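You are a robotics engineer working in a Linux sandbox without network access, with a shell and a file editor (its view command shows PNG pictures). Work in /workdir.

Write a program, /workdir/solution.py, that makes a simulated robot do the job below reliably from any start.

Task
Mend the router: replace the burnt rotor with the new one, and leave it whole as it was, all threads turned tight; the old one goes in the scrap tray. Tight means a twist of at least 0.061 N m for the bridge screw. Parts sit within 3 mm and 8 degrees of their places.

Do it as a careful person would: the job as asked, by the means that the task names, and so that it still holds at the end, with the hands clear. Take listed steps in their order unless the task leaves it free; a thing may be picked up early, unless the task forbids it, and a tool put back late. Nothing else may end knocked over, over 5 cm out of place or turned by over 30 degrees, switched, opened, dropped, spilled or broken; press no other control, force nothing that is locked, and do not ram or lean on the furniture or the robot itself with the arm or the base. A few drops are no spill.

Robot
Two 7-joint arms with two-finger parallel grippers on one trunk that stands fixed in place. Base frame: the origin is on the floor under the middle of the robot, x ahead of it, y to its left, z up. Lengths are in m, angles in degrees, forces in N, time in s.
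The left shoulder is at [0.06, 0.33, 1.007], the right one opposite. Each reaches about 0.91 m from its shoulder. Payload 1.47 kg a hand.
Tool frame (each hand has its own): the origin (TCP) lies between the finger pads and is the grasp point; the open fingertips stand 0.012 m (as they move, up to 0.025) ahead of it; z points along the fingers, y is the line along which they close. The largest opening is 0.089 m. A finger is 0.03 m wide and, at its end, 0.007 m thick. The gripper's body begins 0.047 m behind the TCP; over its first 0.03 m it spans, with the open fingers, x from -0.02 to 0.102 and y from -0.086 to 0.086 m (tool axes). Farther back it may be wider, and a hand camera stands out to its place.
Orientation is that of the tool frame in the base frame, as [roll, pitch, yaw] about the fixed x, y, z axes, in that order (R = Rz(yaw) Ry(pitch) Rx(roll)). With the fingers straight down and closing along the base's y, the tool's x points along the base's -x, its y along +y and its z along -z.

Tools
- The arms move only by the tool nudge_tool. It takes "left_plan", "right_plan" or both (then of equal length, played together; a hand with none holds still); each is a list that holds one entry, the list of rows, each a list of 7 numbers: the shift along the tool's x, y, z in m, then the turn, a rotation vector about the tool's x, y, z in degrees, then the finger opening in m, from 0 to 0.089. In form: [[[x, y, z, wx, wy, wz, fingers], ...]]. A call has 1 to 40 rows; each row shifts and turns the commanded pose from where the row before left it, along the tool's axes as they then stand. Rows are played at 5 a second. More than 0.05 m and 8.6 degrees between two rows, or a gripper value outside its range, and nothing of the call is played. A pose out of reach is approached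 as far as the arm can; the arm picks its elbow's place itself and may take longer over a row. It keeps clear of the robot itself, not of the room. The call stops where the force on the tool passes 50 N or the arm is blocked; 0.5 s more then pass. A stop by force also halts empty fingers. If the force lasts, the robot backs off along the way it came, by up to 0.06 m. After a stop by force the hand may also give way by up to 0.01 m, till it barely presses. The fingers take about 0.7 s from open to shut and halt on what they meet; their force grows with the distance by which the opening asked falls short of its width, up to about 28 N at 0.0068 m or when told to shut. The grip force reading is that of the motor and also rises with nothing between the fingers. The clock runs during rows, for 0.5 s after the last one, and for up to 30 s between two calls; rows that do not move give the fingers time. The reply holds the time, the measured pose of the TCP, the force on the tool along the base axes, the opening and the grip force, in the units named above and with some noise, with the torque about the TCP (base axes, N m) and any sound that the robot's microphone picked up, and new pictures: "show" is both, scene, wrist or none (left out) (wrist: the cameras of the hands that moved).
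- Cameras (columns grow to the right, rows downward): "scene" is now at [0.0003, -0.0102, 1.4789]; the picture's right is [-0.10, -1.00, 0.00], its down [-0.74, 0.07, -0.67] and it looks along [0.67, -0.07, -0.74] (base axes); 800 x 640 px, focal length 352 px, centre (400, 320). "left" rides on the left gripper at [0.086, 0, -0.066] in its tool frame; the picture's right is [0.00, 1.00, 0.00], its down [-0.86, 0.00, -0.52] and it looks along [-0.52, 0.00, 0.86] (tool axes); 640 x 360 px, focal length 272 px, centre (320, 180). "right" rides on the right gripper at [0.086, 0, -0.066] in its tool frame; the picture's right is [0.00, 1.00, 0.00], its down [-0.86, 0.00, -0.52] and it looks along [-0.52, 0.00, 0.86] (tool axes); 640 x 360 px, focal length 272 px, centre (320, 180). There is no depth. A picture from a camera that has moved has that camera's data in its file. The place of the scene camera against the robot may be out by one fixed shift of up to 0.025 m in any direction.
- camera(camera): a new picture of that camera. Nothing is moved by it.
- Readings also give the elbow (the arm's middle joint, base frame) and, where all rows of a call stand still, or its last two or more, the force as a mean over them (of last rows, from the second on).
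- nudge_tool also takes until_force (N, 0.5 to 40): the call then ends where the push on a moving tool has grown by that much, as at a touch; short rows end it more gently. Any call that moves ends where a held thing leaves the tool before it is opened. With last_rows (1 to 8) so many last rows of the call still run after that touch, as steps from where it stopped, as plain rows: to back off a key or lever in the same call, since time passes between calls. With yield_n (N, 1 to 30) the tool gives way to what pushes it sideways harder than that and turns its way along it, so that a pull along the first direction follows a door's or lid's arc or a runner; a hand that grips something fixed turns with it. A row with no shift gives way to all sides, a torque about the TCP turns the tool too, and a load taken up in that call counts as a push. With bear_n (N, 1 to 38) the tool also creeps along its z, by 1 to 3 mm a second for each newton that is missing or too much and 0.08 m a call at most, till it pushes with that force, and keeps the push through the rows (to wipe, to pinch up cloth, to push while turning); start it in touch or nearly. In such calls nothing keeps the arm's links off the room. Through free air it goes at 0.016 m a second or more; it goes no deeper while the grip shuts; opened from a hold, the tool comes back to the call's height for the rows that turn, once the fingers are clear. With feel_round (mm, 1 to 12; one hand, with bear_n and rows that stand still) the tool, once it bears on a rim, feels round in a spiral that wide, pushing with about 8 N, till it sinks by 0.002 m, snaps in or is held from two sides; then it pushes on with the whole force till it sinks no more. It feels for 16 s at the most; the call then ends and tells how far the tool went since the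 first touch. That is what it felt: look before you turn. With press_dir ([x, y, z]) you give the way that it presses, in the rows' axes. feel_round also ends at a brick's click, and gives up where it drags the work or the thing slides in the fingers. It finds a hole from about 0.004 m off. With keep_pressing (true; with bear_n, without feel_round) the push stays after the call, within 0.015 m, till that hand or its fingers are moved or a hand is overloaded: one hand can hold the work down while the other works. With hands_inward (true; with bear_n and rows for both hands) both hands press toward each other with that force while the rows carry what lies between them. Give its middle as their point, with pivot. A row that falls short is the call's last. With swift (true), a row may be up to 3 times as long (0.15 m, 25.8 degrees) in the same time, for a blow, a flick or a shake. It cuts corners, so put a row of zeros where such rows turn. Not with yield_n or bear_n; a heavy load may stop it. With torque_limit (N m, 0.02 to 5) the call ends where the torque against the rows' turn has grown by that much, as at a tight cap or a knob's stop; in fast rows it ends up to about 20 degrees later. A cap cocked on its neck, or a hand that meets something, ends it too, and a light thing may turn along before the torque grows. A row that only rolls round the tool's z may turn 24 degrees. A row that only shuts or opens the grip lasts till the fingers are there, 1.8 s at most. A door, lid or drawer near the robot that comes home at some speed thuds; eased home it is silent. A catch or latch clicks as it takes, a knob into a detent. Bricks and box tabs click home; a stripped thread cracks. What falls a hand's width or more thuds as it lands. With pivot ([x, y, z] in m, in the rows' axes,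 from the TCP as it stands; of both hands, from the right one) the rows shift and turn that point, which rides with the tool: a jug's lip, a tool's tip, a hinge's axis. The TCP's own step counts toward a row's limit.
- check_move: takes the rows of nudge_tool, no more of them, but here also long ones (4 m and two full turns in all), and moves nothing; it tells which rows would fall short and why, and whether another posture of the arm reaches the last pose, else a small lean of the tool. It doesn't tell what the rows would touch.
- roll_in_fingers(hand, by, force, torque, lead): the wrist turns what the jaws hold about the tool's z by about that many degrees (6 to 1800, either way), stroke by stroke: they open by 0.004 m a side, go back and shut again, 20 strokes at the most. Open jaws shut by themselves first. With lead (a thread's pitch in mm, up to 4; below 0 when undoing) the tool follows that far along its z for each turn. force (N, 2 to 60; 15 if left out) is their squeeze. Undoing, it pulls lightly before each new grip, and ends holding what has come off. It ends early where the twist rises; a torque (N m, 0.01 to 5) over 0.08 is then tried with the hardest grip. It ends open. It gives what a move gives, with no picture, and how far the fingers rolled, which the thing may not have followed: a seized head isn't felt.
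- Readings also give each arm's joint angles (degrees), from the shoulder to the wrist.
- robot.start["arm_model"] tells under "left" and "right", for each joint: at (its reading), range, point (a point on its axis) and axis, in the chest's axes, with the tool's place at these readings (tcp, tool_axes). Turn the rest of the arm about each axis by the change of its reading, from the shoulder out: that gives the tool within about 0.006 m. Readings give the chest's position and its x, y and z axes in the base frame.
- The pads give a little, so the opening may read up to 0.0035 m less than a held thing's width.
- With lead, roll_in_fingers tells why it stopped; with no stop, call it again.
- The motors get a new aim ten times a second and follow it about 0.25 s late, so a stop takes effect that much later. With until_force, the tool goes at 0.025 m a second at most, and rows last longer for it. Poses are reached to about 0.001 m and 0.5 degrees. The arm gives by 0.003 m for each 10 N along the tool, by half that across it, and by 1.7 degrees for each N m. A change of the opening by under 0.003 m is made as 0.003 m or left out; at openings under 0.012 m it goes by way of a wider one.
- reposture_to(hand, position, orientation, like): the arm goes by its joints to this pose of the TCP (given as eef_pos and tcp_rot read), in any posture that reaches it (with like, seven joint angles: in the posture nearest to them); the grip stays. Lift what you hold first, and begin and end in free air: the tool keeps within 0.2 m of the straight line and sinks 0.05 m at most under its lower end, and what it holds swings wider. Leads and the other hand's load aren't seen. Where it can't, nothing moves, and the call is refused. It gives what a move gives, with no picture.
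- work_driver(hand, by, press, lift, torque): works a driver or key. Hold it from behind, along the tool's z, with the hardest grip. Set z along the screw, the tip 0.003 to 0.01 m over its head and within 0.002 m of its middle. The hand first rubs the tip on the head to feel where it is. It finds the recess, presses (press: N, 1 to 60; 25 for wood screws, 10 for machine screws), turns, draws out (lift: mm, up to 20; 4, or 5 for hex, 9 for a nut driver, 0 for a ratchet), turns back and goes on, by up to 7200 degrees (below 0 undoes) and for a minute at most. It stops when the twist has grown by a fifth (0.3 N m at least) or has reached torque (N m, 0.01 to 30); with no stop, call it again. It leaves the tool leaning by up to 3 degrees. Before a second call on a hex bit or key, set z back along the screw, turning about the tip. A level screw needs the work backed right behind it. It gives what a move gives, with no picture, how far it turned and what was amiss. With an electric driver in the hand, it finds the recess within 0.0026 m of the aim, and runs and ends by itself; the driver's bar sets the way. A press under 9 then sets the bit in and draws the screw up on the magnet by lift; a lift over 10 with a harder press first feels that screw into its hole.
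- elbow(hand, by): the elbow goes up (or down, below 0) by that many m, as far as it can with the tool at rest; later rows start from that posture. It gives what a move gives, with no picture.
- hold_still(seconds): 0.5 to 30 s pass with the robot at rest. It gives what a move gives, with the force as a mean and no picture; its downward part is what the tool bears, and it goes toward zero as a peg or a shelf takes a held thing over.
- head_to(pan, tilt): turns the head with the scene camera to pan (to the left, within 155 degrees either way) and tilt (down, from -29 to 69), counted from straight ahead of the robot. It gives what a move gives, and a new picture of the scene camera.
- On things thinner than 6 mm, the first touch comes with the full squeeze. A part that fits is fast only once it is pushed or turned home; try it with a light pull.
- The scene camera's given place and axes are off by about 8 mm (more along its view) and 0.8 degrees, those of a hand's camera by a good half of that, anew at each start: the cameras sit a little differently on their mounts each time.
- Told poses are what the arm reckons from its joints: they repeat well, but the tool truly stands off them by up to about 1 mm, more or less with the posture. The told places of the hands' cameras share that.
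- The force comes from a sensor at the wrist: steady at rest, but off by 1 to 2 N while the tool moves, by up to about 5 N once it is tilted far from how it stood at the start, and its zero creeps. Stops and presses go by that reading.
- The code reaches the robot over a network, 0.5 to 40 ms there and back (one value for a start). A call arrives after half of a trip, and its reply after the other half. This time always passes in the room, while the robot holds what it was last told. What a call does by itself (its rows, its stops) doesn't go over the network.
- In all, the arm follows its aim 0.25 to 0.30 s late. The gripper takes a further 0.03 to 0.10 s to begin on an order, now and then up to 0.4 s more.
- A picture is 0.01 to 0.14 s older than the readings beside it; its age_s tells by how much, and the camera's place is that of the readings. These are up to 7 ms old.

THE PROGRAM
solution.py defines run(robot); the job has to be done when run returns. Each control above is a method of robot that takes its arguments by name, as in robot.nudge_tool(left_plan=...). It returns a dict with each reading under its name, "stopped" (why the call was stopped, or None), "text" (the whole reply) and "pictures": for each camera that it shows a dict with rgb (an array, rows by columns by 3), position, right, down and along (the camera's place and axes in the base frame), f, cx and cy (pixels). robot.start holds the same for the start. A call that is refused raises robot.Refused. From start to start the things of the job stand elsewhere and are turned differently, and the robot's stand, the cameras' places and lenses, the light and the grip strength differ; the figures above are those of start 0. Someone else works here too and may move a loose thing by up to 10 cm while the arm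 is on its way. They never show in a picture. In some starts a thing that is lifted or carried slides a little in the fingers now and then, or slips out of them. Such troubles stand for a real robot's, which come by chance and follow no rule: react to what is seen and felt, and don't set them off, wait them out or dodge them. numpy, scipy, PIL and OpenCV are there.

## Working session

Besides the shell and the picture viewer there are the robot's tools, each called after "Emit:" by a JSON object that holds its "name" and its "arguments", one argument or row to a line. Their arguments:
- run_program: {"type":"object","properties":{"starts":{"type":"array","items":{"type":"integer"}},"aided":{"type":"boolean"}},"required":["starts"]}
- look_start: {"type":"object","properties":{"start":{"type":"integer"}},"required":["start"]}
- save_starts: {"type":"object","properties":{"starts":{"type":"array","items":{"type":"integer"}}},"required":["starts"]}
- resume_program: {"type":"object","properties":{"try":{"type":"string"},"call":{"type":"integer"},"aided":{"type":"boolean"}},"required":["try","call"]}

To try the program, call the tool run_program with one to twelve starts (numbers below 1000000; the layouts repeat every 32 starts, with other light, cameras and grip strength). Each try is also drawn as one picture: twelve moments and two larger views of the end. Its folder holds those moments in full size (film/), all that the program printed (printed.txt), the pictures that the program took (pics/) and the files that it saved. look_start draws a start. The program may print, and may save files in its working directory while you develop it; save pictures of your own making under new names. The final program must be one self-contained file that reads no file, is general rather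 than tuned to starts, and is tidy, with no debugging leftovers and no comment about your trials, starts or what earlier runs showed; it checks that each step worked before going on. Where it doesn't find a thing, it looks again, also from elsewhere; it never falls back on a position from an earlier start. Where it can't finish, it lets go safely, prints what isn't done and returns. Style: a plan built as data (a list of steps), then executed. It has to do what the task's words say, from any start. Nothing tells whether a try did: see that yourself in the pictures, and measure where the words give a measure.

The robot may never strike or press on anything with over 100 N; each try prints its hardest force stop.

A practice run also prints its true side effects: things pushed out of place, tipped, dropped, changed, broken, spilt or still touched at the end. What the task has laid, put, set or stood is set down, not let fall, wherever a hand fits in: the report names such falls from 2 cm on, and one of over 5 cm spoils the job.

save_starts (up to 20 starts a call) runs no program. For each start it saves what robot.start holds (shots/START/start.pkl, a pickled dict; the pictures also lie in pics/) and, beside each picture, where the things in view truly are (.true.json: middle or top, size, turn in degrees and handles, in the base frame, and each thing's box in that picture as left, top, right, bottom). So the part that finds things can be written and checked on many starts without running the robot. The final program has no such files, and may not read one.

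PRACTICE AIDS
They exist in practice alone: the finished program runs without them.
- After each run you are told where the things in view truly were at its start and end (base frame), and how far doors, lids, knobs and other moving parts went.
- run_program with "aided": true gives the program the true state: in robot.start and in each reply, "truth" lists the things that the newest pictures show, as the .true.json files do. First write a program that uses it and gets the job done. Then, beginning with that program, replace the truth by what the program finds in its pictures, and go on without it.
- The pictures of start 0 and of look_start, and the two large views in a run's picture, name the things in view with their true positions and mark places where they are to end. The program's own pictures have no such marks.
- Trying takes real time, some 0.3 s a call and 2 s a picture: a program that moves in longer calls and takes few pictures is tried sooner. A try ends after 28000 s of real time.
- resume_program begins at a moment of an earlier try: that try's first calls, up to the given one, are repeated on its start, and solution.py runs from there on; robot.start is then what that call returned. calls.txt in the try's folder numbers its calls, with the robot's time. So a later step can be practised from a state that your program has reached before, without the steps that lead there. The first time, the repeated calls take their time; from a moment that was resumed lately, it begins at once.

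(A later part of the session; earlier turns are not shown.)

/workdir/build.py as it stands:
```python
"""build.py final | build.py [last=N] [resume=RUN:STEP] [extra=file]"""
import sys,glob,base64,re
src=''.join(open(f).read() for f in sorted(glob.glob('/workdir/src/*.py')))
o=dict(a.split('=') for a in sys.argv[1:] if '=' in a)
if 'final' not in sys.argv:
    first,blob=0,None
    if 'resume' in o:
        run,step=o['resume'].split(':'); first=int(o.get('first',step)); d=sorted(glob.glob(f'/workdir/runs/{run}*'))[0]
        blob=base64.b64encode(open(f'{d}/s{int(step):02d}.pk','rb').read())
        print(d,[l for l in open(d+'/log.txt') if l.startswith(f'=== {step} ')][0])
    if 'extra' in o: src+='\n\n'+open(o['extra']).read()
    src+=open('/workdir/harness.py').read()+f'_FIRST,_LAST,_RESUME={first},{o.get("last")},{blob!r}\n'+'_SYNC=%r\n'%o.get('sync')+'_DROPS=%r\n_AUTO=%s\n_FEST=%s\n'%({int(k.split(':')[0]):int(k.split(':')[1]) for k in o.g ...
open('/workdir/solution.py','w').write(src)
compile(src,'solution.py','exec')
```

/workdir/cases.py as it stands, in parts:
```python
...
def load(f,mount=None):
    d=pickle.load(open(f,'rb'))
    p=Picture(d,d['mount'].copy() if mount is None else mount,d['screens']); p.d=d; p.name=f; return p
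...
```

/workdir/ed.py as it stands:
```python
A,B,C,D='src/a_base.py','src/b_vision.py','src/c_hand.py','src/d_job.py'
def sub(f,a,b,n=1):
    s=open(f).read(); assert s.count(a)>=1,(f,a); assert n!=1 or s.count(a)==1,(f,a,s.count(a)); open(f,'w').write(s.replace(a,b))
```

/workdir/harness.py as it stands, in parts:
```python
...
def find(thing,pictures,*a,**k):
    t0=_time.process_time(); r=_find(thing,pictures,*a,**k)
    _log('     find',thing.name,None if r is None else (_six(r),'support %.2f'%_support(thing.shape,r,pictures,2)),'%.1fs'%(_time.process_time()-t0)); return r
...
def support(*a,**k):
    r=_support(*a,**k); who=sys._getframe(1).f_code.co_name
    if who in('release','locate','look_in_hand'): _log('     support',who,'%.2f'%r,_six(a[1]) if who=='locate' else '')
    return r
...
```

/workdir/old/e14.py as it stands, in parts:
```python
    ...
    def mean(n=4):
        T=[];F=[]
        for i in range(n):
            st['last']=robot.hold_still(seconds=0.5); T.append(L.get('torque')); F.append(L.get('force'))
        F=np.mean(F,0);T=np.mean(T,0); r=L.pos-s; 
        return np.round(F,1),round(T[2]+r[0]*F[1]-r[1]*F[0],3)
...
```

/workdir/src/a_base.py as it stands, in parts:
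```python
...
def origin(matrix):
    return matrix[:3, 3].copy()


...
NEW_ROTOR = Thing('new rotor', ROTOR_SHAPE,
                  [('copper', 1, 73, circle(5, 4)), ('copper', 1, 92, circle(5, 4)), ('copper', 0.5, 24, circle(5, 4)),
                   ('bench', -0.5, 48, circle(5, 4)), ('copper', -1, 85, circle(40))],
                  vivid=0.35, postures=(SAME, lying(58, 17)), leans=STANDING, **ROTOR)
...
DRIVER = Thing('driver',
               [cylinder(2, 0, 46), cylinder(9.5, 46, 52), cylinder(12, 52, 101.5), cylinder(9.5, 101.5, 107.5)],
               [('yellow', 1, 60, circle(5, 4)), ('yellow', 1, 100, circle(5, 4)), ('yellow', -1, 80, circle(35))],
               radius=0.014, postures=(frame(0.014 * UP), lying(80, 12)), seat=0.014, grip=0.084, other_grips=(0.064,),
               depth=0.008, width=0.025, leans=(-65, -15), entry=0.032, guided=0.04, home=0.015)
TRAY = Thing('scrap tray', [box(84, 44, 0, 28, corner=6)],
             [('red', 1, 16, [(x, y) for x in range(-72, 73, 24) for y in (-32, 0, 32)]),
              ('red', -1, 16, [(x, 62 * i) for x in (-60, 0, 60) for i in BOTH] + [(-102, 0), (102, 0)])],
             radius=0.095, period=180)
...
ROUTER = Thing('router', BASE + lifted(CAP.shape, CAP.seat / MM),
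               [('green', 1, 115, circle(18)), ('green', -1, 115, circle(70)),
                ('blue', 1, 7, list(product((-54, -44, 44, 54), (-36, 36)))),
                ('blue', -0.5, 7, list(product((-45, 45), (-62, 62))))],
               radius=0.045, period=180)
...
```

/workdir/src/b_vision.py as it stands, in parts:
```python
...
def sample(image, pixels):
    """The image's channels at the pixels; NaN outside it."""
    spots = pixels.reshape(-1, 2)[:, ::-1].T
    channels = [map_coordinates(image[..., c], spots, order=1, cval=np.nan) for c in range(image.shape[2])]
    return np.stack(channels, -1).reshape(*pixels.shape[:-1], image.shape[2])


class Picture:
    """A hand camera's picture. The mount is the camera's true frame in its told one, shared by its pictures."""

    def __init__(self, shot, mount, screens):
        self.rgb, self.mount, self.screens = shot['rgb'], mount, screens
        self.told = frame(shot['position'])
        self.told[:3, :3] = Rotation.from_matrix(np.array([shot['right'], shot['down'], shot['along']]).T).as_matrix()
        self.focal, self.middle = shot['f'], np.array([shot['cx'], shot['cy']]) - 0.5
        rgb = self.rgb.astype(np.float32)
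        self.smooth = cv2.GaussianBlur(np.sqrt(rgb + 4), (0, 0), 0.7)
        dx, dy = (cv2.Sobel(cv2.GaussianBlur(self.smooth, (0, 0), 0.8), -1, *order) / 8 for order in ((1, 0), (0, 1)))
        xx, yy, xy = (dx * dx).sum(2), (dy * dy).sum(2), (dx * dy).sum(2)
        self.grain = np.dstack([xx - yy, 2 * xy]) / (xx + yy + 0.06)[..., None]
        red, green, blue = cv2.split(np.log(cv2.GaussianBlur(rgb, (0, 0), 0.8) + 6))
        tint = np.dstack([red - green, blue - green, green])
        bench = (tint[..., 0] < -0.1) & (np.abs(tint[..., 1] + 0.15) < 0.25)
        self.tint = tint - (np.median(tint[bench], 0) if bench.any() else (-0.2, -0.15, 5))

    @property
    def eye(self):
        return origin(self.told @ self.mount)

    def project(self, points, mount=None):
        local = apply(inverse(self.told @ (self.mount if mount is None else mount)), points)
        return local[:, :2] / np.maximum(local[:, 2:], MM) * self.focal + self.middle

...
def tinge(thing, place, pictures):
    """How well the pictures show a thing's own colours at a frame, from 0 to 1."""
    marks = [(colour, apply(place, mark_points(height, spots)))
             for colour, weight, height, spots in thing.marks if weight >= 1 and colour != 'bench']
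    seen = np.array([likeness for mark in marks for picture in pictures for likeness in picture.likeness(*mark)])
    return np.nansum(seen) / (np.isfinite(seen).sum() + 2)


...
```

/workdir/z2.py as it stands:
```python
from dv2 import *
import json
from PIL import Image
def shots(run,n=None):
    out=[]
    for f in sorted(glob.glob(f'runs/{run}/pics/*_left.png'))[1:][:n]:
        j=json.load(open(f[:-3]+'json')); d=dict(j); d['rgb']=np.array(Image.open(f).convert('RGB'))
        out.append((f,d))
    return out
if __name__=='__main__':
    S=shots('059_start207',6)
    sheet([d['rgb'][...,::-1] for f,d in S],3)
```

View /workdir/v/a.jpg

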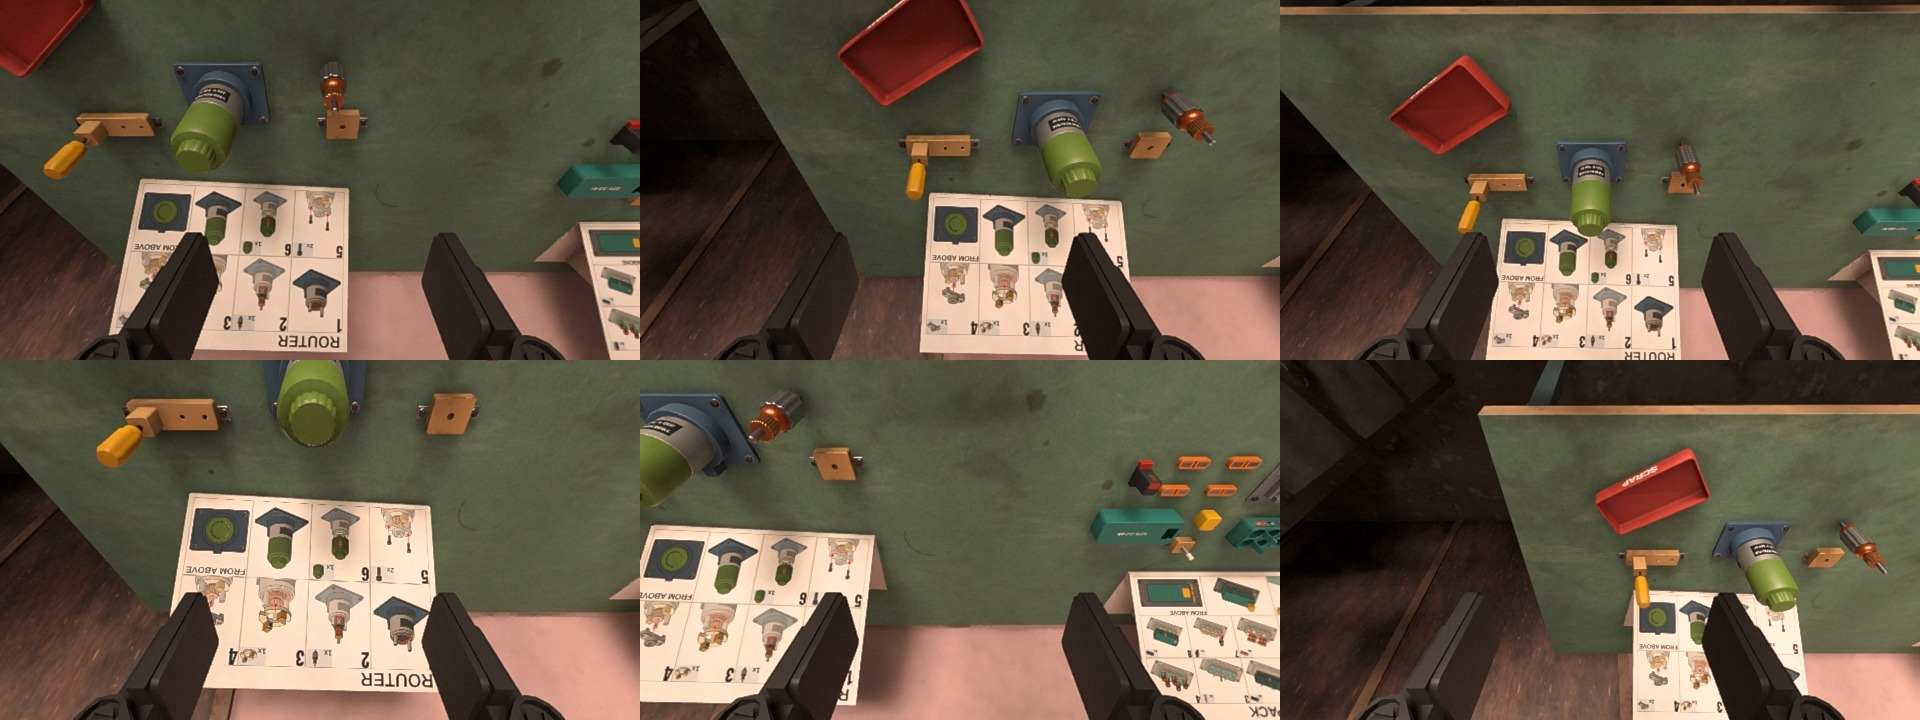

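```bash
cd /workdir && cat > z3.py <<'E'
from z2 import *
def tint_of(rgb):
    red, green, blue = cv2.split(np.log(cv2.GaussianBlur(rgb.astype(np.float32), (0, 0), 0.8) + 6))
    return np.dstack([red - green, blue - green, green])
def old(t):
    b=(t[...,0]<-0.1)&(np.abs(t[...,1]+0.15)<0.25); return np.median(t[b],0), b.mean()
for f,d in shots('059_start207',10):
    t=tint_of(d['rgb']); print(f[-12:],old(t), np.median(t[20:60,330:420].reshape(-1,3),0))
print()
# true bench colour in the first survey picture of every run: project a patch of bare bench
rows=[]
for r in sorted(glob.glob('runs/05[2-9]_start*')):
    S=shots(r[5:],1)
    if not S or 'resume' in r: continue
    d=S[0][1]; t=tint_of(d['rgb']); m,sh=old(t)
    top=t[:150].reshape(-1,3); rows.append((r[5:],*np.median(top,0),*m,sh))
rows.sort(key=lambda r:r[1])
for r in rows[:5]+rows[-10:]: print(r[0],np.round(r[1:],2))
a=np.array([r[1:] for r in rows]); print(len(a),a.mean(0),a.std(0),a.min(0),a.max(0))
E
python z3.py
```

```text
006_left.png (array([-0.385, -0.166,  4.447], dtype=float32), np.float64(0.021050347222222224)) [-0.024 -0.27   4.296]
008_left.png (array([-0.125,  0.081,  4.368], dtype=float32), np.float64(0.005520833333333333)) [-0.052 -0.276  4.491]
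011_left.png (array([-0.328, -0.165,  4.609], dtype=float32), np.float64(0.013819444444444445)) [-0.032 -0.265  4.506]
013_left.png (array([-0.113,  0.066,  4.208], dtype=float32), np.float64(0.00026041666666666666)) [-0.021 -0.266  4.46 ]
016_left.png (array([-0.39 , -0.165,  4.526], dtype=float32), np.float64(0.036297743055555554)) [ 0.    -0.269  4.386]
018_left.png (array([-0.127,  0.078,  4.464], dtype=float32), np.float64(0.005308159722222222)) [ 0.22  -0.24   3.637]
025_left.png (array([-0.373, -0.163,  4.649], dtype=float32), np.float64(0.0216796875)) [-0.025 -0.265  4.511]
027_left.png (array([-0.125,  0.083,  4.433], dtype=float32), np.float64(0.005308159722222222)) [-0.049 -0.274  4.558]
030_left.png (array([-0.13 ,  0.081,  4.499], dtype=float32), np.float64(0.006124131944444444)) [ 0.042 -0.253  4.622]
032_left.png (array([-0.128,  0.082,  4.334], dtype=float32), np.float64(0.010034722222222223)) [ 0.06  -0.238  4.42 ]

059_start201 [-0.28 -0.1   4.81 -0.28 -0.1   4.79  0.66]
059_start209 [-0.27 -0.14  4.61 -0.27 -0.14  4.59  0.65]
059_start206 [-0.27 -0.12  4.81 -0.27 -0.12  4.87  0.57]
056_start137 [-0.26 -0.15  5.03 -0.27 -0.15  5.04  0.66]
055_start123 [-0.26 -0.06  4.84 -0.27 -0.06  4.84  0.6 ]
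052_start103 [-0.18 -0.21  4.72 -0.18 -0.21  4.74  0.53]
054_start114 [-0.17 -0.15  4.79 -0.17 -0.15  4.79  0.59]
056_start133 [-0.17 -0.23  4.9  -0.17 -0.23  4.93  0.57]
056_start131 [-0.16 -0.16  4.68 -0.18 -0.16  4.68  0.53]
052_start100 [-0.15 -0.2   4.73 -0.17 -0.2   4.74  0.51]
054_start108 [-0.15 -0.22  4.81 -0.15 -0.22  4.8   0.58]
056_start141 [-0.15 -0.22  4.72 -0.15 -0.22  4.72  0.56]
052_start107 [-0.14 -0.22  4.9  -0.14 -0.22  4.88  0.59]
053_start107 [-0.14 -0.22  4.9  -0.14 -0.22  4.88  0.59]
059_start207 [-0.03 -0.28  4.35 -0.39 -0.17  4.45  0.02]
58 [-0.209 -0.162  4.79  -0.218 -0.161  4.793  0.576] [0.042 0.04  0.128 0.041 0.037 0.123 0.084] [-0.283 -0.276  4.346 -0.385 -0.233  4.447  0.021] [-0.029 -0.061  5.049 -0.139 -0.063  5.041  0.663]
```

Emit:
{"name": "save_starts", "arguments": {
  "starts": [300,301,302,303,304,305,306,307,308,309,310,311,312,313,314,315,316,317,318,319]
}}

```text
shots/300: start.pkl, pics/000_scene.true.json, pics/000_right.true.json, pics/000_left.true.json
shots/301: start.pkl, pics/000_scene.true.json, pics/000_right.true.json, pics/000_left.true.json
shots/302: start.pkl, pics/000_scene.true.json, pics/000_right.true.json, pics/000_left.true.json
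shots/303: start.pkl, pics/000_scene.true.json, pics/000_right.true.json, pics/000_left.true.json
shots/304: start.pkl, pics/000_scene.true.json, pics/000_right.true.json, pics/000_left.true.json
shots/305: start.pkl, pics/000_scene.true.json, pics/000_right.true.json, pics/000_left.true.json
shots/306: start.pkl, pics/000_scene.true.json, pics/000_right.true.json, pics/000_left.true.json
shots/307: start.pkl, pics/000_scene.true.json, pics/000_right.true.json, pics/000_left.true.json
shots/308: start.pkl, pics/000_scene.true.json, pics/000_right.true.json, pics/000_left.true.json
shots/309: start.pkl, pics/000_scene.true.json, pics/000_right.true.json, pics/000_left.true.json
shots/310: start.pkl, pics/000_scene.true.json, pics/000_right.true.json, pics/000_left.true.json
shots/311: start.pkl, pics/000_scene.true.json, pics/000_right.true.json, pics/000_left.true.json
shots/312: start.pkl, pics/000_scene.true.json, pics/000_right.true.json, pics/000_left.true.json
shots/313: start.pkl, pics/000_scene.true.json, pics/000_right.true.json, pics/000_left.true.json
shots/314: start.pkl, pics/000_scene.true.json, pics/000_right.true.json, pics/000_left.true.json
shots/315: start.pkl, pics/000_scene.true.json, pics/000_right.true.json, pics/000_left.true.json
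shots/316: start.pkl, pics/000_scene.true.json, pics/000_right.true.json, pics/000_left.true.json
shots/317: start.pkl, pics/000_scene.true.json, pics/000_right.true.json, pics/000_left.true.json
shots/318: start.pkl, pics/000_scene.true.json, pics/000_right.true.json, pics/000_left.true.json
shots/319: start.pkl, pics/000_scene.true.json, pics/000_right.true.json, pics/000_left.true.json
```

Emit:
{"name": "save_starts", "arguments": {
  "starts": [320,321,322,323,324,325,326,327,328,329,330,331,332,333,334,335,336,337,338,339]
}}

```text
shots/320: start.pkl, pics/000_scene.true.json, pics/000_right.true.json, pics/000_left.true.json
shots/321: start.pkl, pics/000_scene.true.json, pics/000_right.true.json, pics/000_left.true.json
shots/322: start.pkl, pics/000_scene.true.json, pics/000_right.true.json, pics/000_left.true.json
shots/323: start.pkl, pics/000_scene.true.json, pics/000_right.true.json, pics/000_left.true.json
shots/324: start.pkl, pics/000_scene.true.json, pics/000_right.true.json, pics/000_left.true.json
shots/325: start.pkl, pics/000_scene.true.json, pics/000_right.true.json, pics/000_left.true.json
shots/326: start.pkl, pics/000_scene.true.json, pics/000_right.true.json, pics/000_left.true.json
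shots/327: start.pkl, pics/000_scene.true.json, pics/000_right.true.json, pics/000_left.true.json
shots/328: start.pkl, pics/000_scene.true.json, pics/000_right.true.json, pics/000_left.true.json
shots/329: start.pkl, pics/000_scene.true.json, pics/000_right.true.json, pics/000_left.true.json
shots/330: start.pkl, pics/000_scene.true.json, pics/000_right.true.json, pics/000_left.true.json
shots/331: start.pkl, pics/000_scene.true.json, pics/000_right.true.json, pics/000_left.true.json
shots/332: start.pkl, pics/000_scene.true.json, pics/000_right.true.json, pics/000_left.true.json
shots/333: start.pkl, pics/000_scene.true.json, pics/000_right.true.json, pics/000_left.true.json
shots/334: start.pkl, pics/000_scene.true.json, pics/000_right.true.json, pics/000_left.true.json
shots/335: start.pkl, pics/000_scene.true.json, pics/000_right.true.json, pics/000_left.true.json
shots/336: start.pkl, pics/000_scene.true.json, pics/000_right.true.json, pics/000_left.true.json
shots/337: start.pkl, pics/000_scene.true.json, pics/000_right.true.json, pics/000_left.true.json
shots/338: start.pkl, pics/000_scene.true.json, pics/000_right.true.json, pics/000_left.true.json
shots/339: start.pkl, pics/000_scene.true.json, pics/000_right.true.json, pics/000_left.true.json
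```

```bash
cd /workdir; ls shots | wc -l; ls shots/300 shots/300/pics; ls runs | sed 's/.*start//' | sort -u | wc -l
```

```text
72
shots/300:
pics
start.pkl

shots/300/pics:
000_left.json
000_left.png
000_left.true.json
000_right.json
000_right.png
000_right.true.json
000_scene.json
000_scene.png
000_scene.true.json
112
```

```bash
cd /workdir && cat > z4.py <<'E'
from z2 import *
def tint_of(rgb):
    red, green, blue = cv2.split(np.log(cv2.GaussianBlur(rgb.astype(np.float32), (0, 0), 0.8) + 6))
    return np.dstack([red - green, blue - green, green])
def bench_by_geometry(f):
    j=json.load(open(f[:-3]+'json')); d=dict(j); d['rgb']=np.array(Image.open(f).convert('RGB'))
    p=Picture(d,np.eye(4),[]); g=np.stack(np.meshgrid(np.arange(0.42,0.62,0.004),np.arange(-0.2,0.45,0.004),[0.74]),-1).reshape(-1,3)
    px=p.project(g); t=tint_of(d['rgb']); s=sample(t,px); ok=np.isfinite(s[:,0])&(s[:,2]>4.0)
    if ok.sum()<500: return None
    s=s[ok]; m=np.median(s,0)
    return m,(np.linalg.norm(s[:,:2]-m[:2],axis=1)<0.08).mean()
if __name__=='__main__':
    rows={}
    for f in sorted(glob.glob('shots/*/pics/000_*t.png'))+sorted(glob.glob('runs/*/pics/000_*t.png')):
        key=(f.split('/')[1].split('start')[-1],f[-9:-4])
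        if key in rows or (f.startswith('runs') and not open(f.split('pics')[0]+'calls.txt').readline().startswith('1 ')): continue
        r=bench_by_geometry(f)
        if r and r[1]>0.5: rows[key]=r[0]
    K=list(rows); a=np.array([rows[k] for k in K]); print(len(a),a.mean(0),a.std(0),a.min(0),a.max(0)); print(np.polyfit(a[:,0],a[:,1],1))
    u=0.7*a[:,0]+a[:,1]; print('u',u.mean(),u.std(),u.min(),u.max())
    for nm,v in(('warm',a[:,0]),('u',u),('bright',a[:,2])):
        o=v.argsort(); print(nm,[(K[i][0],K[i][1][1:],round(float(v[i]),2)) for i in [*o[:5],*o[-7:]]])
E
python z4.py
```

```text
304 [-0.206 -0.152  4.936] [0.038 0.04  0.155] [-0.356 -0.274  4.499] [-0.029 -0.011  5.352]
[-0.731 -0.303]
u -0.296647 0.029291213 -0.37642086 -0.2171048
warm [('315', 'ight', -0.36), ('301', 'left', -0.31), ('327', 'left', -0.31), ('49', 'ight', -0.3), ('201', 'left', -0.28), ('107', 'left', -0.13), ('1', 'ight', -0.13), ('34', 'ight', -0.12), ('339', 'left', -0.1), ('100', 'ight', -0.1), ('12', 'ight', -0.08), ('207', 'left', -0.03)]
u [('44', 'left', -0.38), ('44', 'ight', -0.37), ('52', 'ight', -0.37), ('52', 'left', -0.37), ('157', 'ight', -0.36), ('24', 'ight', -0.23), ('301', 'left', -0.23), ('127', 'ight', -0.23), ('123', 'ight', -0.22), ('35', 'ight', -0.22), ('326', 'ight', -0.22), ('301', 'ight', -0.22)]
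bright [('207', 'left', 4.5), ('122', 'left', 4.55), ('7', 'left', 4.61), ('52', 'left', 4.62), ('308', 'left', 4.63), ('9', 'ight', 5.23), ('132', 'ight', 5.24), ('54', 'ight', 5.24), ('107', 'ight', 5.25), ('320', 'ight', 5.25), ('34', 'ight', 5.26), ('115', 'ight', 5.35)]
```

```bash
cd /workdir && cat > z5.py <<'E'
from z4 import *
from multiprocessing import Pool
def old(t):
    b=(t[...,0]<-0.1)&(np.abs(t[...,1]+0.15)<0.25); return np.median(t[b],0) if b.any() else np.array([-0.2,-0.15,5])
def new(t,W):
    m=np.array([-0.2,-0.15,5]); t=t[::3,::3].reshape(-1,3)
    for warm,green in W:
        o=t-m; near=(abs(o[:,0])<warm)&(abs(0.7*o[:,0]+o[:,1])<green)
        if near.any(): m=np.median(t[near],0)
    return m
Ws=[((0.3,0.13),),((0.3,0.13),(0.12,0.1)),((0.28,0.12),(0.1,0.08),(0.1,0.08))]
def one(r):
    out=[]
    for f in sorted(glob.glob(r+'/pics/*_left.png'))[1:45]:
        t=tint_of(np.array(Image.open(f).convert('RGB'))); out.append([old(t)]+[new(t,W) for W in Ws])
    return r,np.array(out)
if __name__=='__main__':
    R=[r for r in sorted(glob.glob('runs/05[24569]_start*'))]
    res=Pool(4).map(one,R)
    dev=[];bias=[]
    for r,a in res:
        ref=np.median(a[:6,2],0); d=np.abs(a-ref)[...,:2].max(2)
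        if r.endswith('207'): print(r,np.round(d.max(0),2),ref); continue
        dev.append(d); bias.append(a[:,1:]-a[:,:1])
        if d[:,1:].max()>0.07: print(r,np.round(d.max(0),2),d.argmax(0))
    dev=np.vstack(dev); bias=np.vstack(bias); print(len(dev)); print('p50,95,99,max\n',np.percentile(dev,[50,95,99,100],axis=0)); print('bias\n',np.median(bias,0)); print('bias abs p99\n',np.percentile(abs(bias),99,axis=0))
E
nproc; time python z5.py
```

```text
2
runs/059_start207 [0.48 0.07 0.08 0.08] [-0.027 -0.273  4.517]
2292
p50,95,99,max
 [[0.006 0.006 0.005 0.005]
 [0.014 0.015 0.013 0.013]
 [0.02  0.02  0.019 0.019]
 [0.029 0.028 0.027 0.027]]
bias
 [[ 0.001 -0.    -0.001]
 [-0.    -0.     0.003]
 [-0.001 -0.     0.003]]
bias abs p99
 [[0.007 0.002 0.023]
 [0.005 0.002 0.03 ]
 [0.006 0.002 0.036]]
real	0m33.052s
user	0m56.566s
sys	0m4.717s
```

```bash
cd /workdir && python - <<'E'
from ed import *
sub(B,'''        bench = (tint[..., 0] < -0.1) & (np.abs(tint[..., 1] + 0.15) < 0.25)
        self.tint = tint - (np.median(tint[bench], 0) if bench.any() else (-0.2, -0.15, 5))
''','''        self.tint = tint - bench_tint(tint[::3, ::3].reshape(-1, 3))
''')
sub(B,'''class Picture:
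''','''def bench_tint(tints):
    """Among a picture's tints, the bench's greyish green. Warm light adds red to it and takes blue away."""
    middle = np.array([-0.2, -0.15, 5])
    for warmth, greenness in ((0.3, 0.13), (0.12, 0.1)):
        red, blue, _ = (tints - middle).T
        near = (np.abs(red) < warmth) & (np.abs(0.7 * red + blue) < greenness)
        if near.any():
            middle = np.median(tints[near], 0)
    return middle


class Picture:
''')
E
cat > z6.py <<'E'
from z2 import *
for run in ('059_start207','059_start200'):
    S=shots(run,6); mount=np.eye(4); P=[Picture(d,mount,[]) for f,d in S]
    r=find(ROUTER,P[:2],(0.62,0.05,0.74),0.25); print(run,'router',None if r is None else (origin(r),round(tinge(ROUTER,r,P),2)))
    for th in (NEW_ROTOR,TRAY,DRIVER):
        f=find(th,P,origin(r),0.36,th.postures[:1]); print('  ',th.name,None if f is None else (origin(f),round(tinge(th,f,P),2),round(support(th.shape,f,P,4),2)))
E
python z6.py; python build.py
```

```text
059_start207 router (array([0.55 , 0.095, 0.74 ]), np.float64(0.7))
   new rotor (array([0.48 , 0.247, 0.74 ]), np.float64(0.85), np.float64(0.5))
   scrap tray (array([ 0.463, -0.138,  0.74 ]), np.float64(0.95), np.float64(0.91))
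   driver (array([ 0.632, -0.114,  0.754]), np.float64(0.75), np.float64(0.4))
059_start200 router (array([0.547, 0.096, 0.74 ]), np.float64(0.66))
   new rotor (array([0.657, 0.302, 0.74 ]), np.float64(0.66), np.float64(0.38))
   scrap tray (array([ 0.497, -0.193,  0.74 ]), np.float64(0.86), np.float64(0.82))
   driver (array([ 0.631, -0.114,  0.754]), np.float64(0.87), np.float64(0.36))
```

View /workdir/runs/059_start201/film.png

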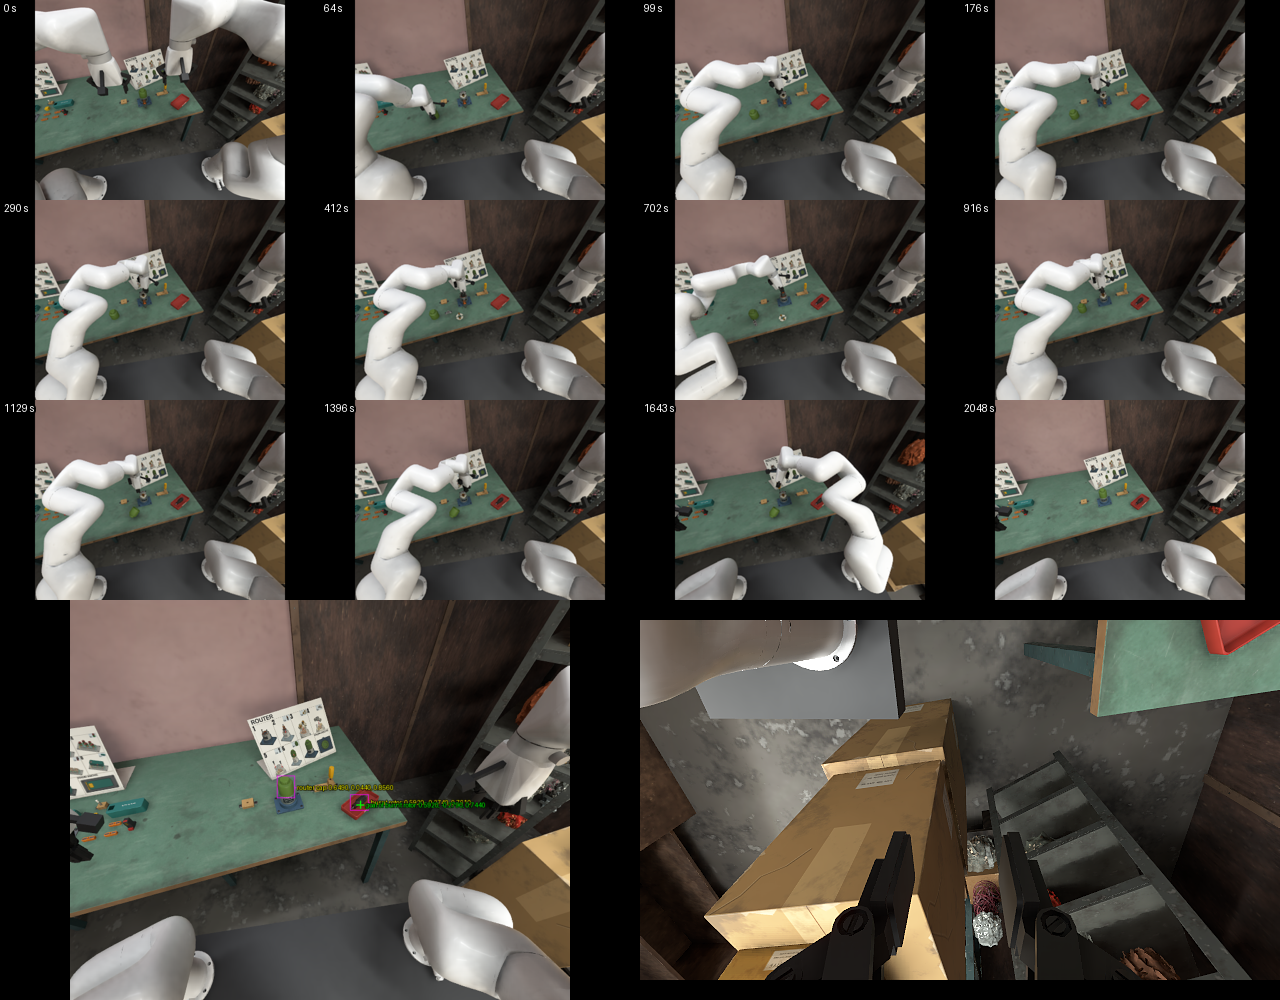

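Emit:
{"name": "run_program", "arguments": {
  "starts": [207,201,210,211,301,339],
  "aided": true
}}

```text
start 207: the program ran to its end; ended at 1471 s after 462 calls; force stops 0; side effects: none; picture: runs/062_start207/film.png
truly, at the start (base frame, m): new rotor middle [0.48, 0.246, 0.8], turned 160.0 degrees; router cap middle [0.549, 0.094, 0.856], turned -81.0 degrees; scrap tray inside top [0.463, -0.138, 0.744], turned -50.0 degrees; hex screwdriver middle [0.632, -0.115, 0.808], turned -81.0 degrees; scrap tray middle [0.463, -0.138, 0.754], turned -50.0 degrees
truly, at the end (base frame, m): router cap middle [0.549, 0.094, 0.856], turned -81.0 degrees; burnt rotor middle [0.462, -0.131, 0.761], turned 40.0 degrees; scrap tray inside top [0.464, -0.138, 0.744], turned -50.0 degrees
! 10 t521 stopped in row 5 (left hand): the held thing left the tool; the comman
! 10 t592 the fingers did not get the brush ring
! 10 t657 stopped in row 4 (left hand): the held thing left the tool; the comman
! 10 t728 the fingers did not get the brush ring
! 10 t794 the fingers did not get the brush ring
The router is mended.
end: t 1470.8 calls 462 pictures 74

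start 201: the program ran to its end; ended at 1985 s after 500 calls; force stops 0; side effects: rt dome on the floor; picture: runs/062_start201/film.png
truly, at the start (base frame, m): new rotor middle [0.574, 0.037, 0.8], turned -125.0 degrees; router cap middle [0.649, 0.044, 0.856], turned -81.0 degrees; scrap tray inside top [0.592, -0.279, 0.744], turned -53.0 degrees
truly, at the end (base frame, m): new rotor middle [0.649, 0.044, 0.81], turned -20.0 degrees; brush ring middle [0.649, 0.044, 0.835], turned -81.0 degrees; bearing bridge middle [0.648, 0.044, 0.858], turned -80.0 degrees; bridge screw middle [0.652, 0.021, 0.854], turned 140.0 degrees; router cap middle [0.45, -0.015, 0.033], turned -99.0 degrees; burnt rotor middle [0.593, -0.274, 0.761], turned 37.0 degrees; scrap tray inside top [0.592, -0.279, 0.744], turned -53.0 degrees
! 14 t726 stopped in row 35 (left hand): the held thing left the tool; the comma
  moved router cap step 19 call 335 d89 tilt 0
! 19 t1153 the cap has moved
! 19 t1188 stopped in row 17 (left hand): the held thing left the tool; the comma
! 19 t1420 the cap is not to be seen
! 19 t1679 the cap is not to be seen
! 19 t1937 the cap is not to be seen
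Could not put the cap on: the cap is not to be seen.
Not done: put the cap on; press the cap home; take the hands away
end: t 1984.6 calls 500 pictures 101

start 210: the program ran to its end; ended at 1136 s after 358 calls; force stops 0; side effects: none; picture: runs/062_start210/film.png
truly, at the start (base frame, m): new rotor middle [0.537, 0.064, 0.8], turned 91.0 degrees; router cap middle [0.599, -0.006, 0.856], turned -81.0 degrees; scrap tray inside top [0.486, -0.323, 0.744], turned -75.0 degrees; scrap tray middle [0.486, -0.323, 0.754], turned -75.0 degrees
truly, at the end (base frame, m): router cap middle [0.599, -0.006, 0.856], turned -81.0 degrees; burnt rotor middle [0.49, -0.317, 0.761], turned 15.0 degrees; scrap tray inside top [0.486, -0.323, 0.744], turned -75.0 degrees; scrap tray middle [0.486, -0.323, 0.754], turned -75.0 degrees
  moved router cap step 19 call 327 d67 tilt 0
! 19 t1053 the cap has moved
The router is mended.
end: t 1135.8 calls 358 pictures 43

start 211: the program ran to its end; ended at 1115 s after 350 calls; force stops 0; side effects: none; picture: runs/062_start211/film.png
truly, at the start (base frame, m): new rotor middle [0.74, 0.065, 0.8], turned 47.0 degrees; router cap middle [0.649, 0.044, 0.856], turned -81.0 degrees; scrap tray inside top [0.583, -0.256, 0.744], turned -84.0 degrees
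truly, at the end (base frame, m): router cap middle [0.649, 0.044, 0.856], turned -81.0 degrees; burnt rotor middle [0.586, -0.253, 0.761], turned 6.0 degrees; scrap tray inside top [0.583, -0.256, 0.744], turned -84.0 degrees
The router is mended.
end: t 1114.9 calls 350 pictures 41

start 301: the program ran to its end; ended at 1111 s after 350 calls; force stops 0; side effects: none; picture: runs/062_start301/film.png
truly, at the start (base frame, m): new rotor middle [0.553, 0.067, 0.8], turned -163.0 degrees; router cap middle [0.649, -0.006, 0.856], turned -81.0 degrees; scrap tray inside top [0.571, -0.226, 0.744], turned -108.0 degrees; scrap tray middle [0.571, -0.226, 0.754], turned -108.0 degrees; hex screwdriver middle [0.732, -0.216, 0.808], turned -81.0 degrees
truly, at the end (base frame, m): router cap middle [0.649, -0.006, 0.856], turned -80.0 degrees; burnt rotor middle [0.571, -0.223, 0.762], turned 167.0 degrees; scrap tray inside top [0.571, -0.226, 0.744], turned -108.0 degrees
The router is mended.
end: t 1111.5 calls 350 pictures 43

start 339: the program ran to its end; ended at 1115 s after 349 calls; force stops 0; side effects: none; picture: runs/062_start339/film.png
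truly, at the start (base frame, m): new rotor middle [0.74, 0.065, 0.8], turned 47.0 degrees; router cap middle [0.649, 0.044, 0.856], turned -81.0 degrees; scrap tray inside top [0.583, -0.256, 0.744], turned -84.0 degrees; scrap tray middle [0.583, -0.256, 0.754], turned -84.0 degrees
truly, at the end (base frame, m): router cap middle [0.649, 0.044, 0.856], turned -81.0 degrees; burnt rotor middle [0.584, -0.249, 0.762], turned -174.0 degrees; scrap tray inside top [0.583, -0.256, 0.744], turned -84.0 degrees
The router is mended.
end: t 1114.8 calls 349 pictures 41
```

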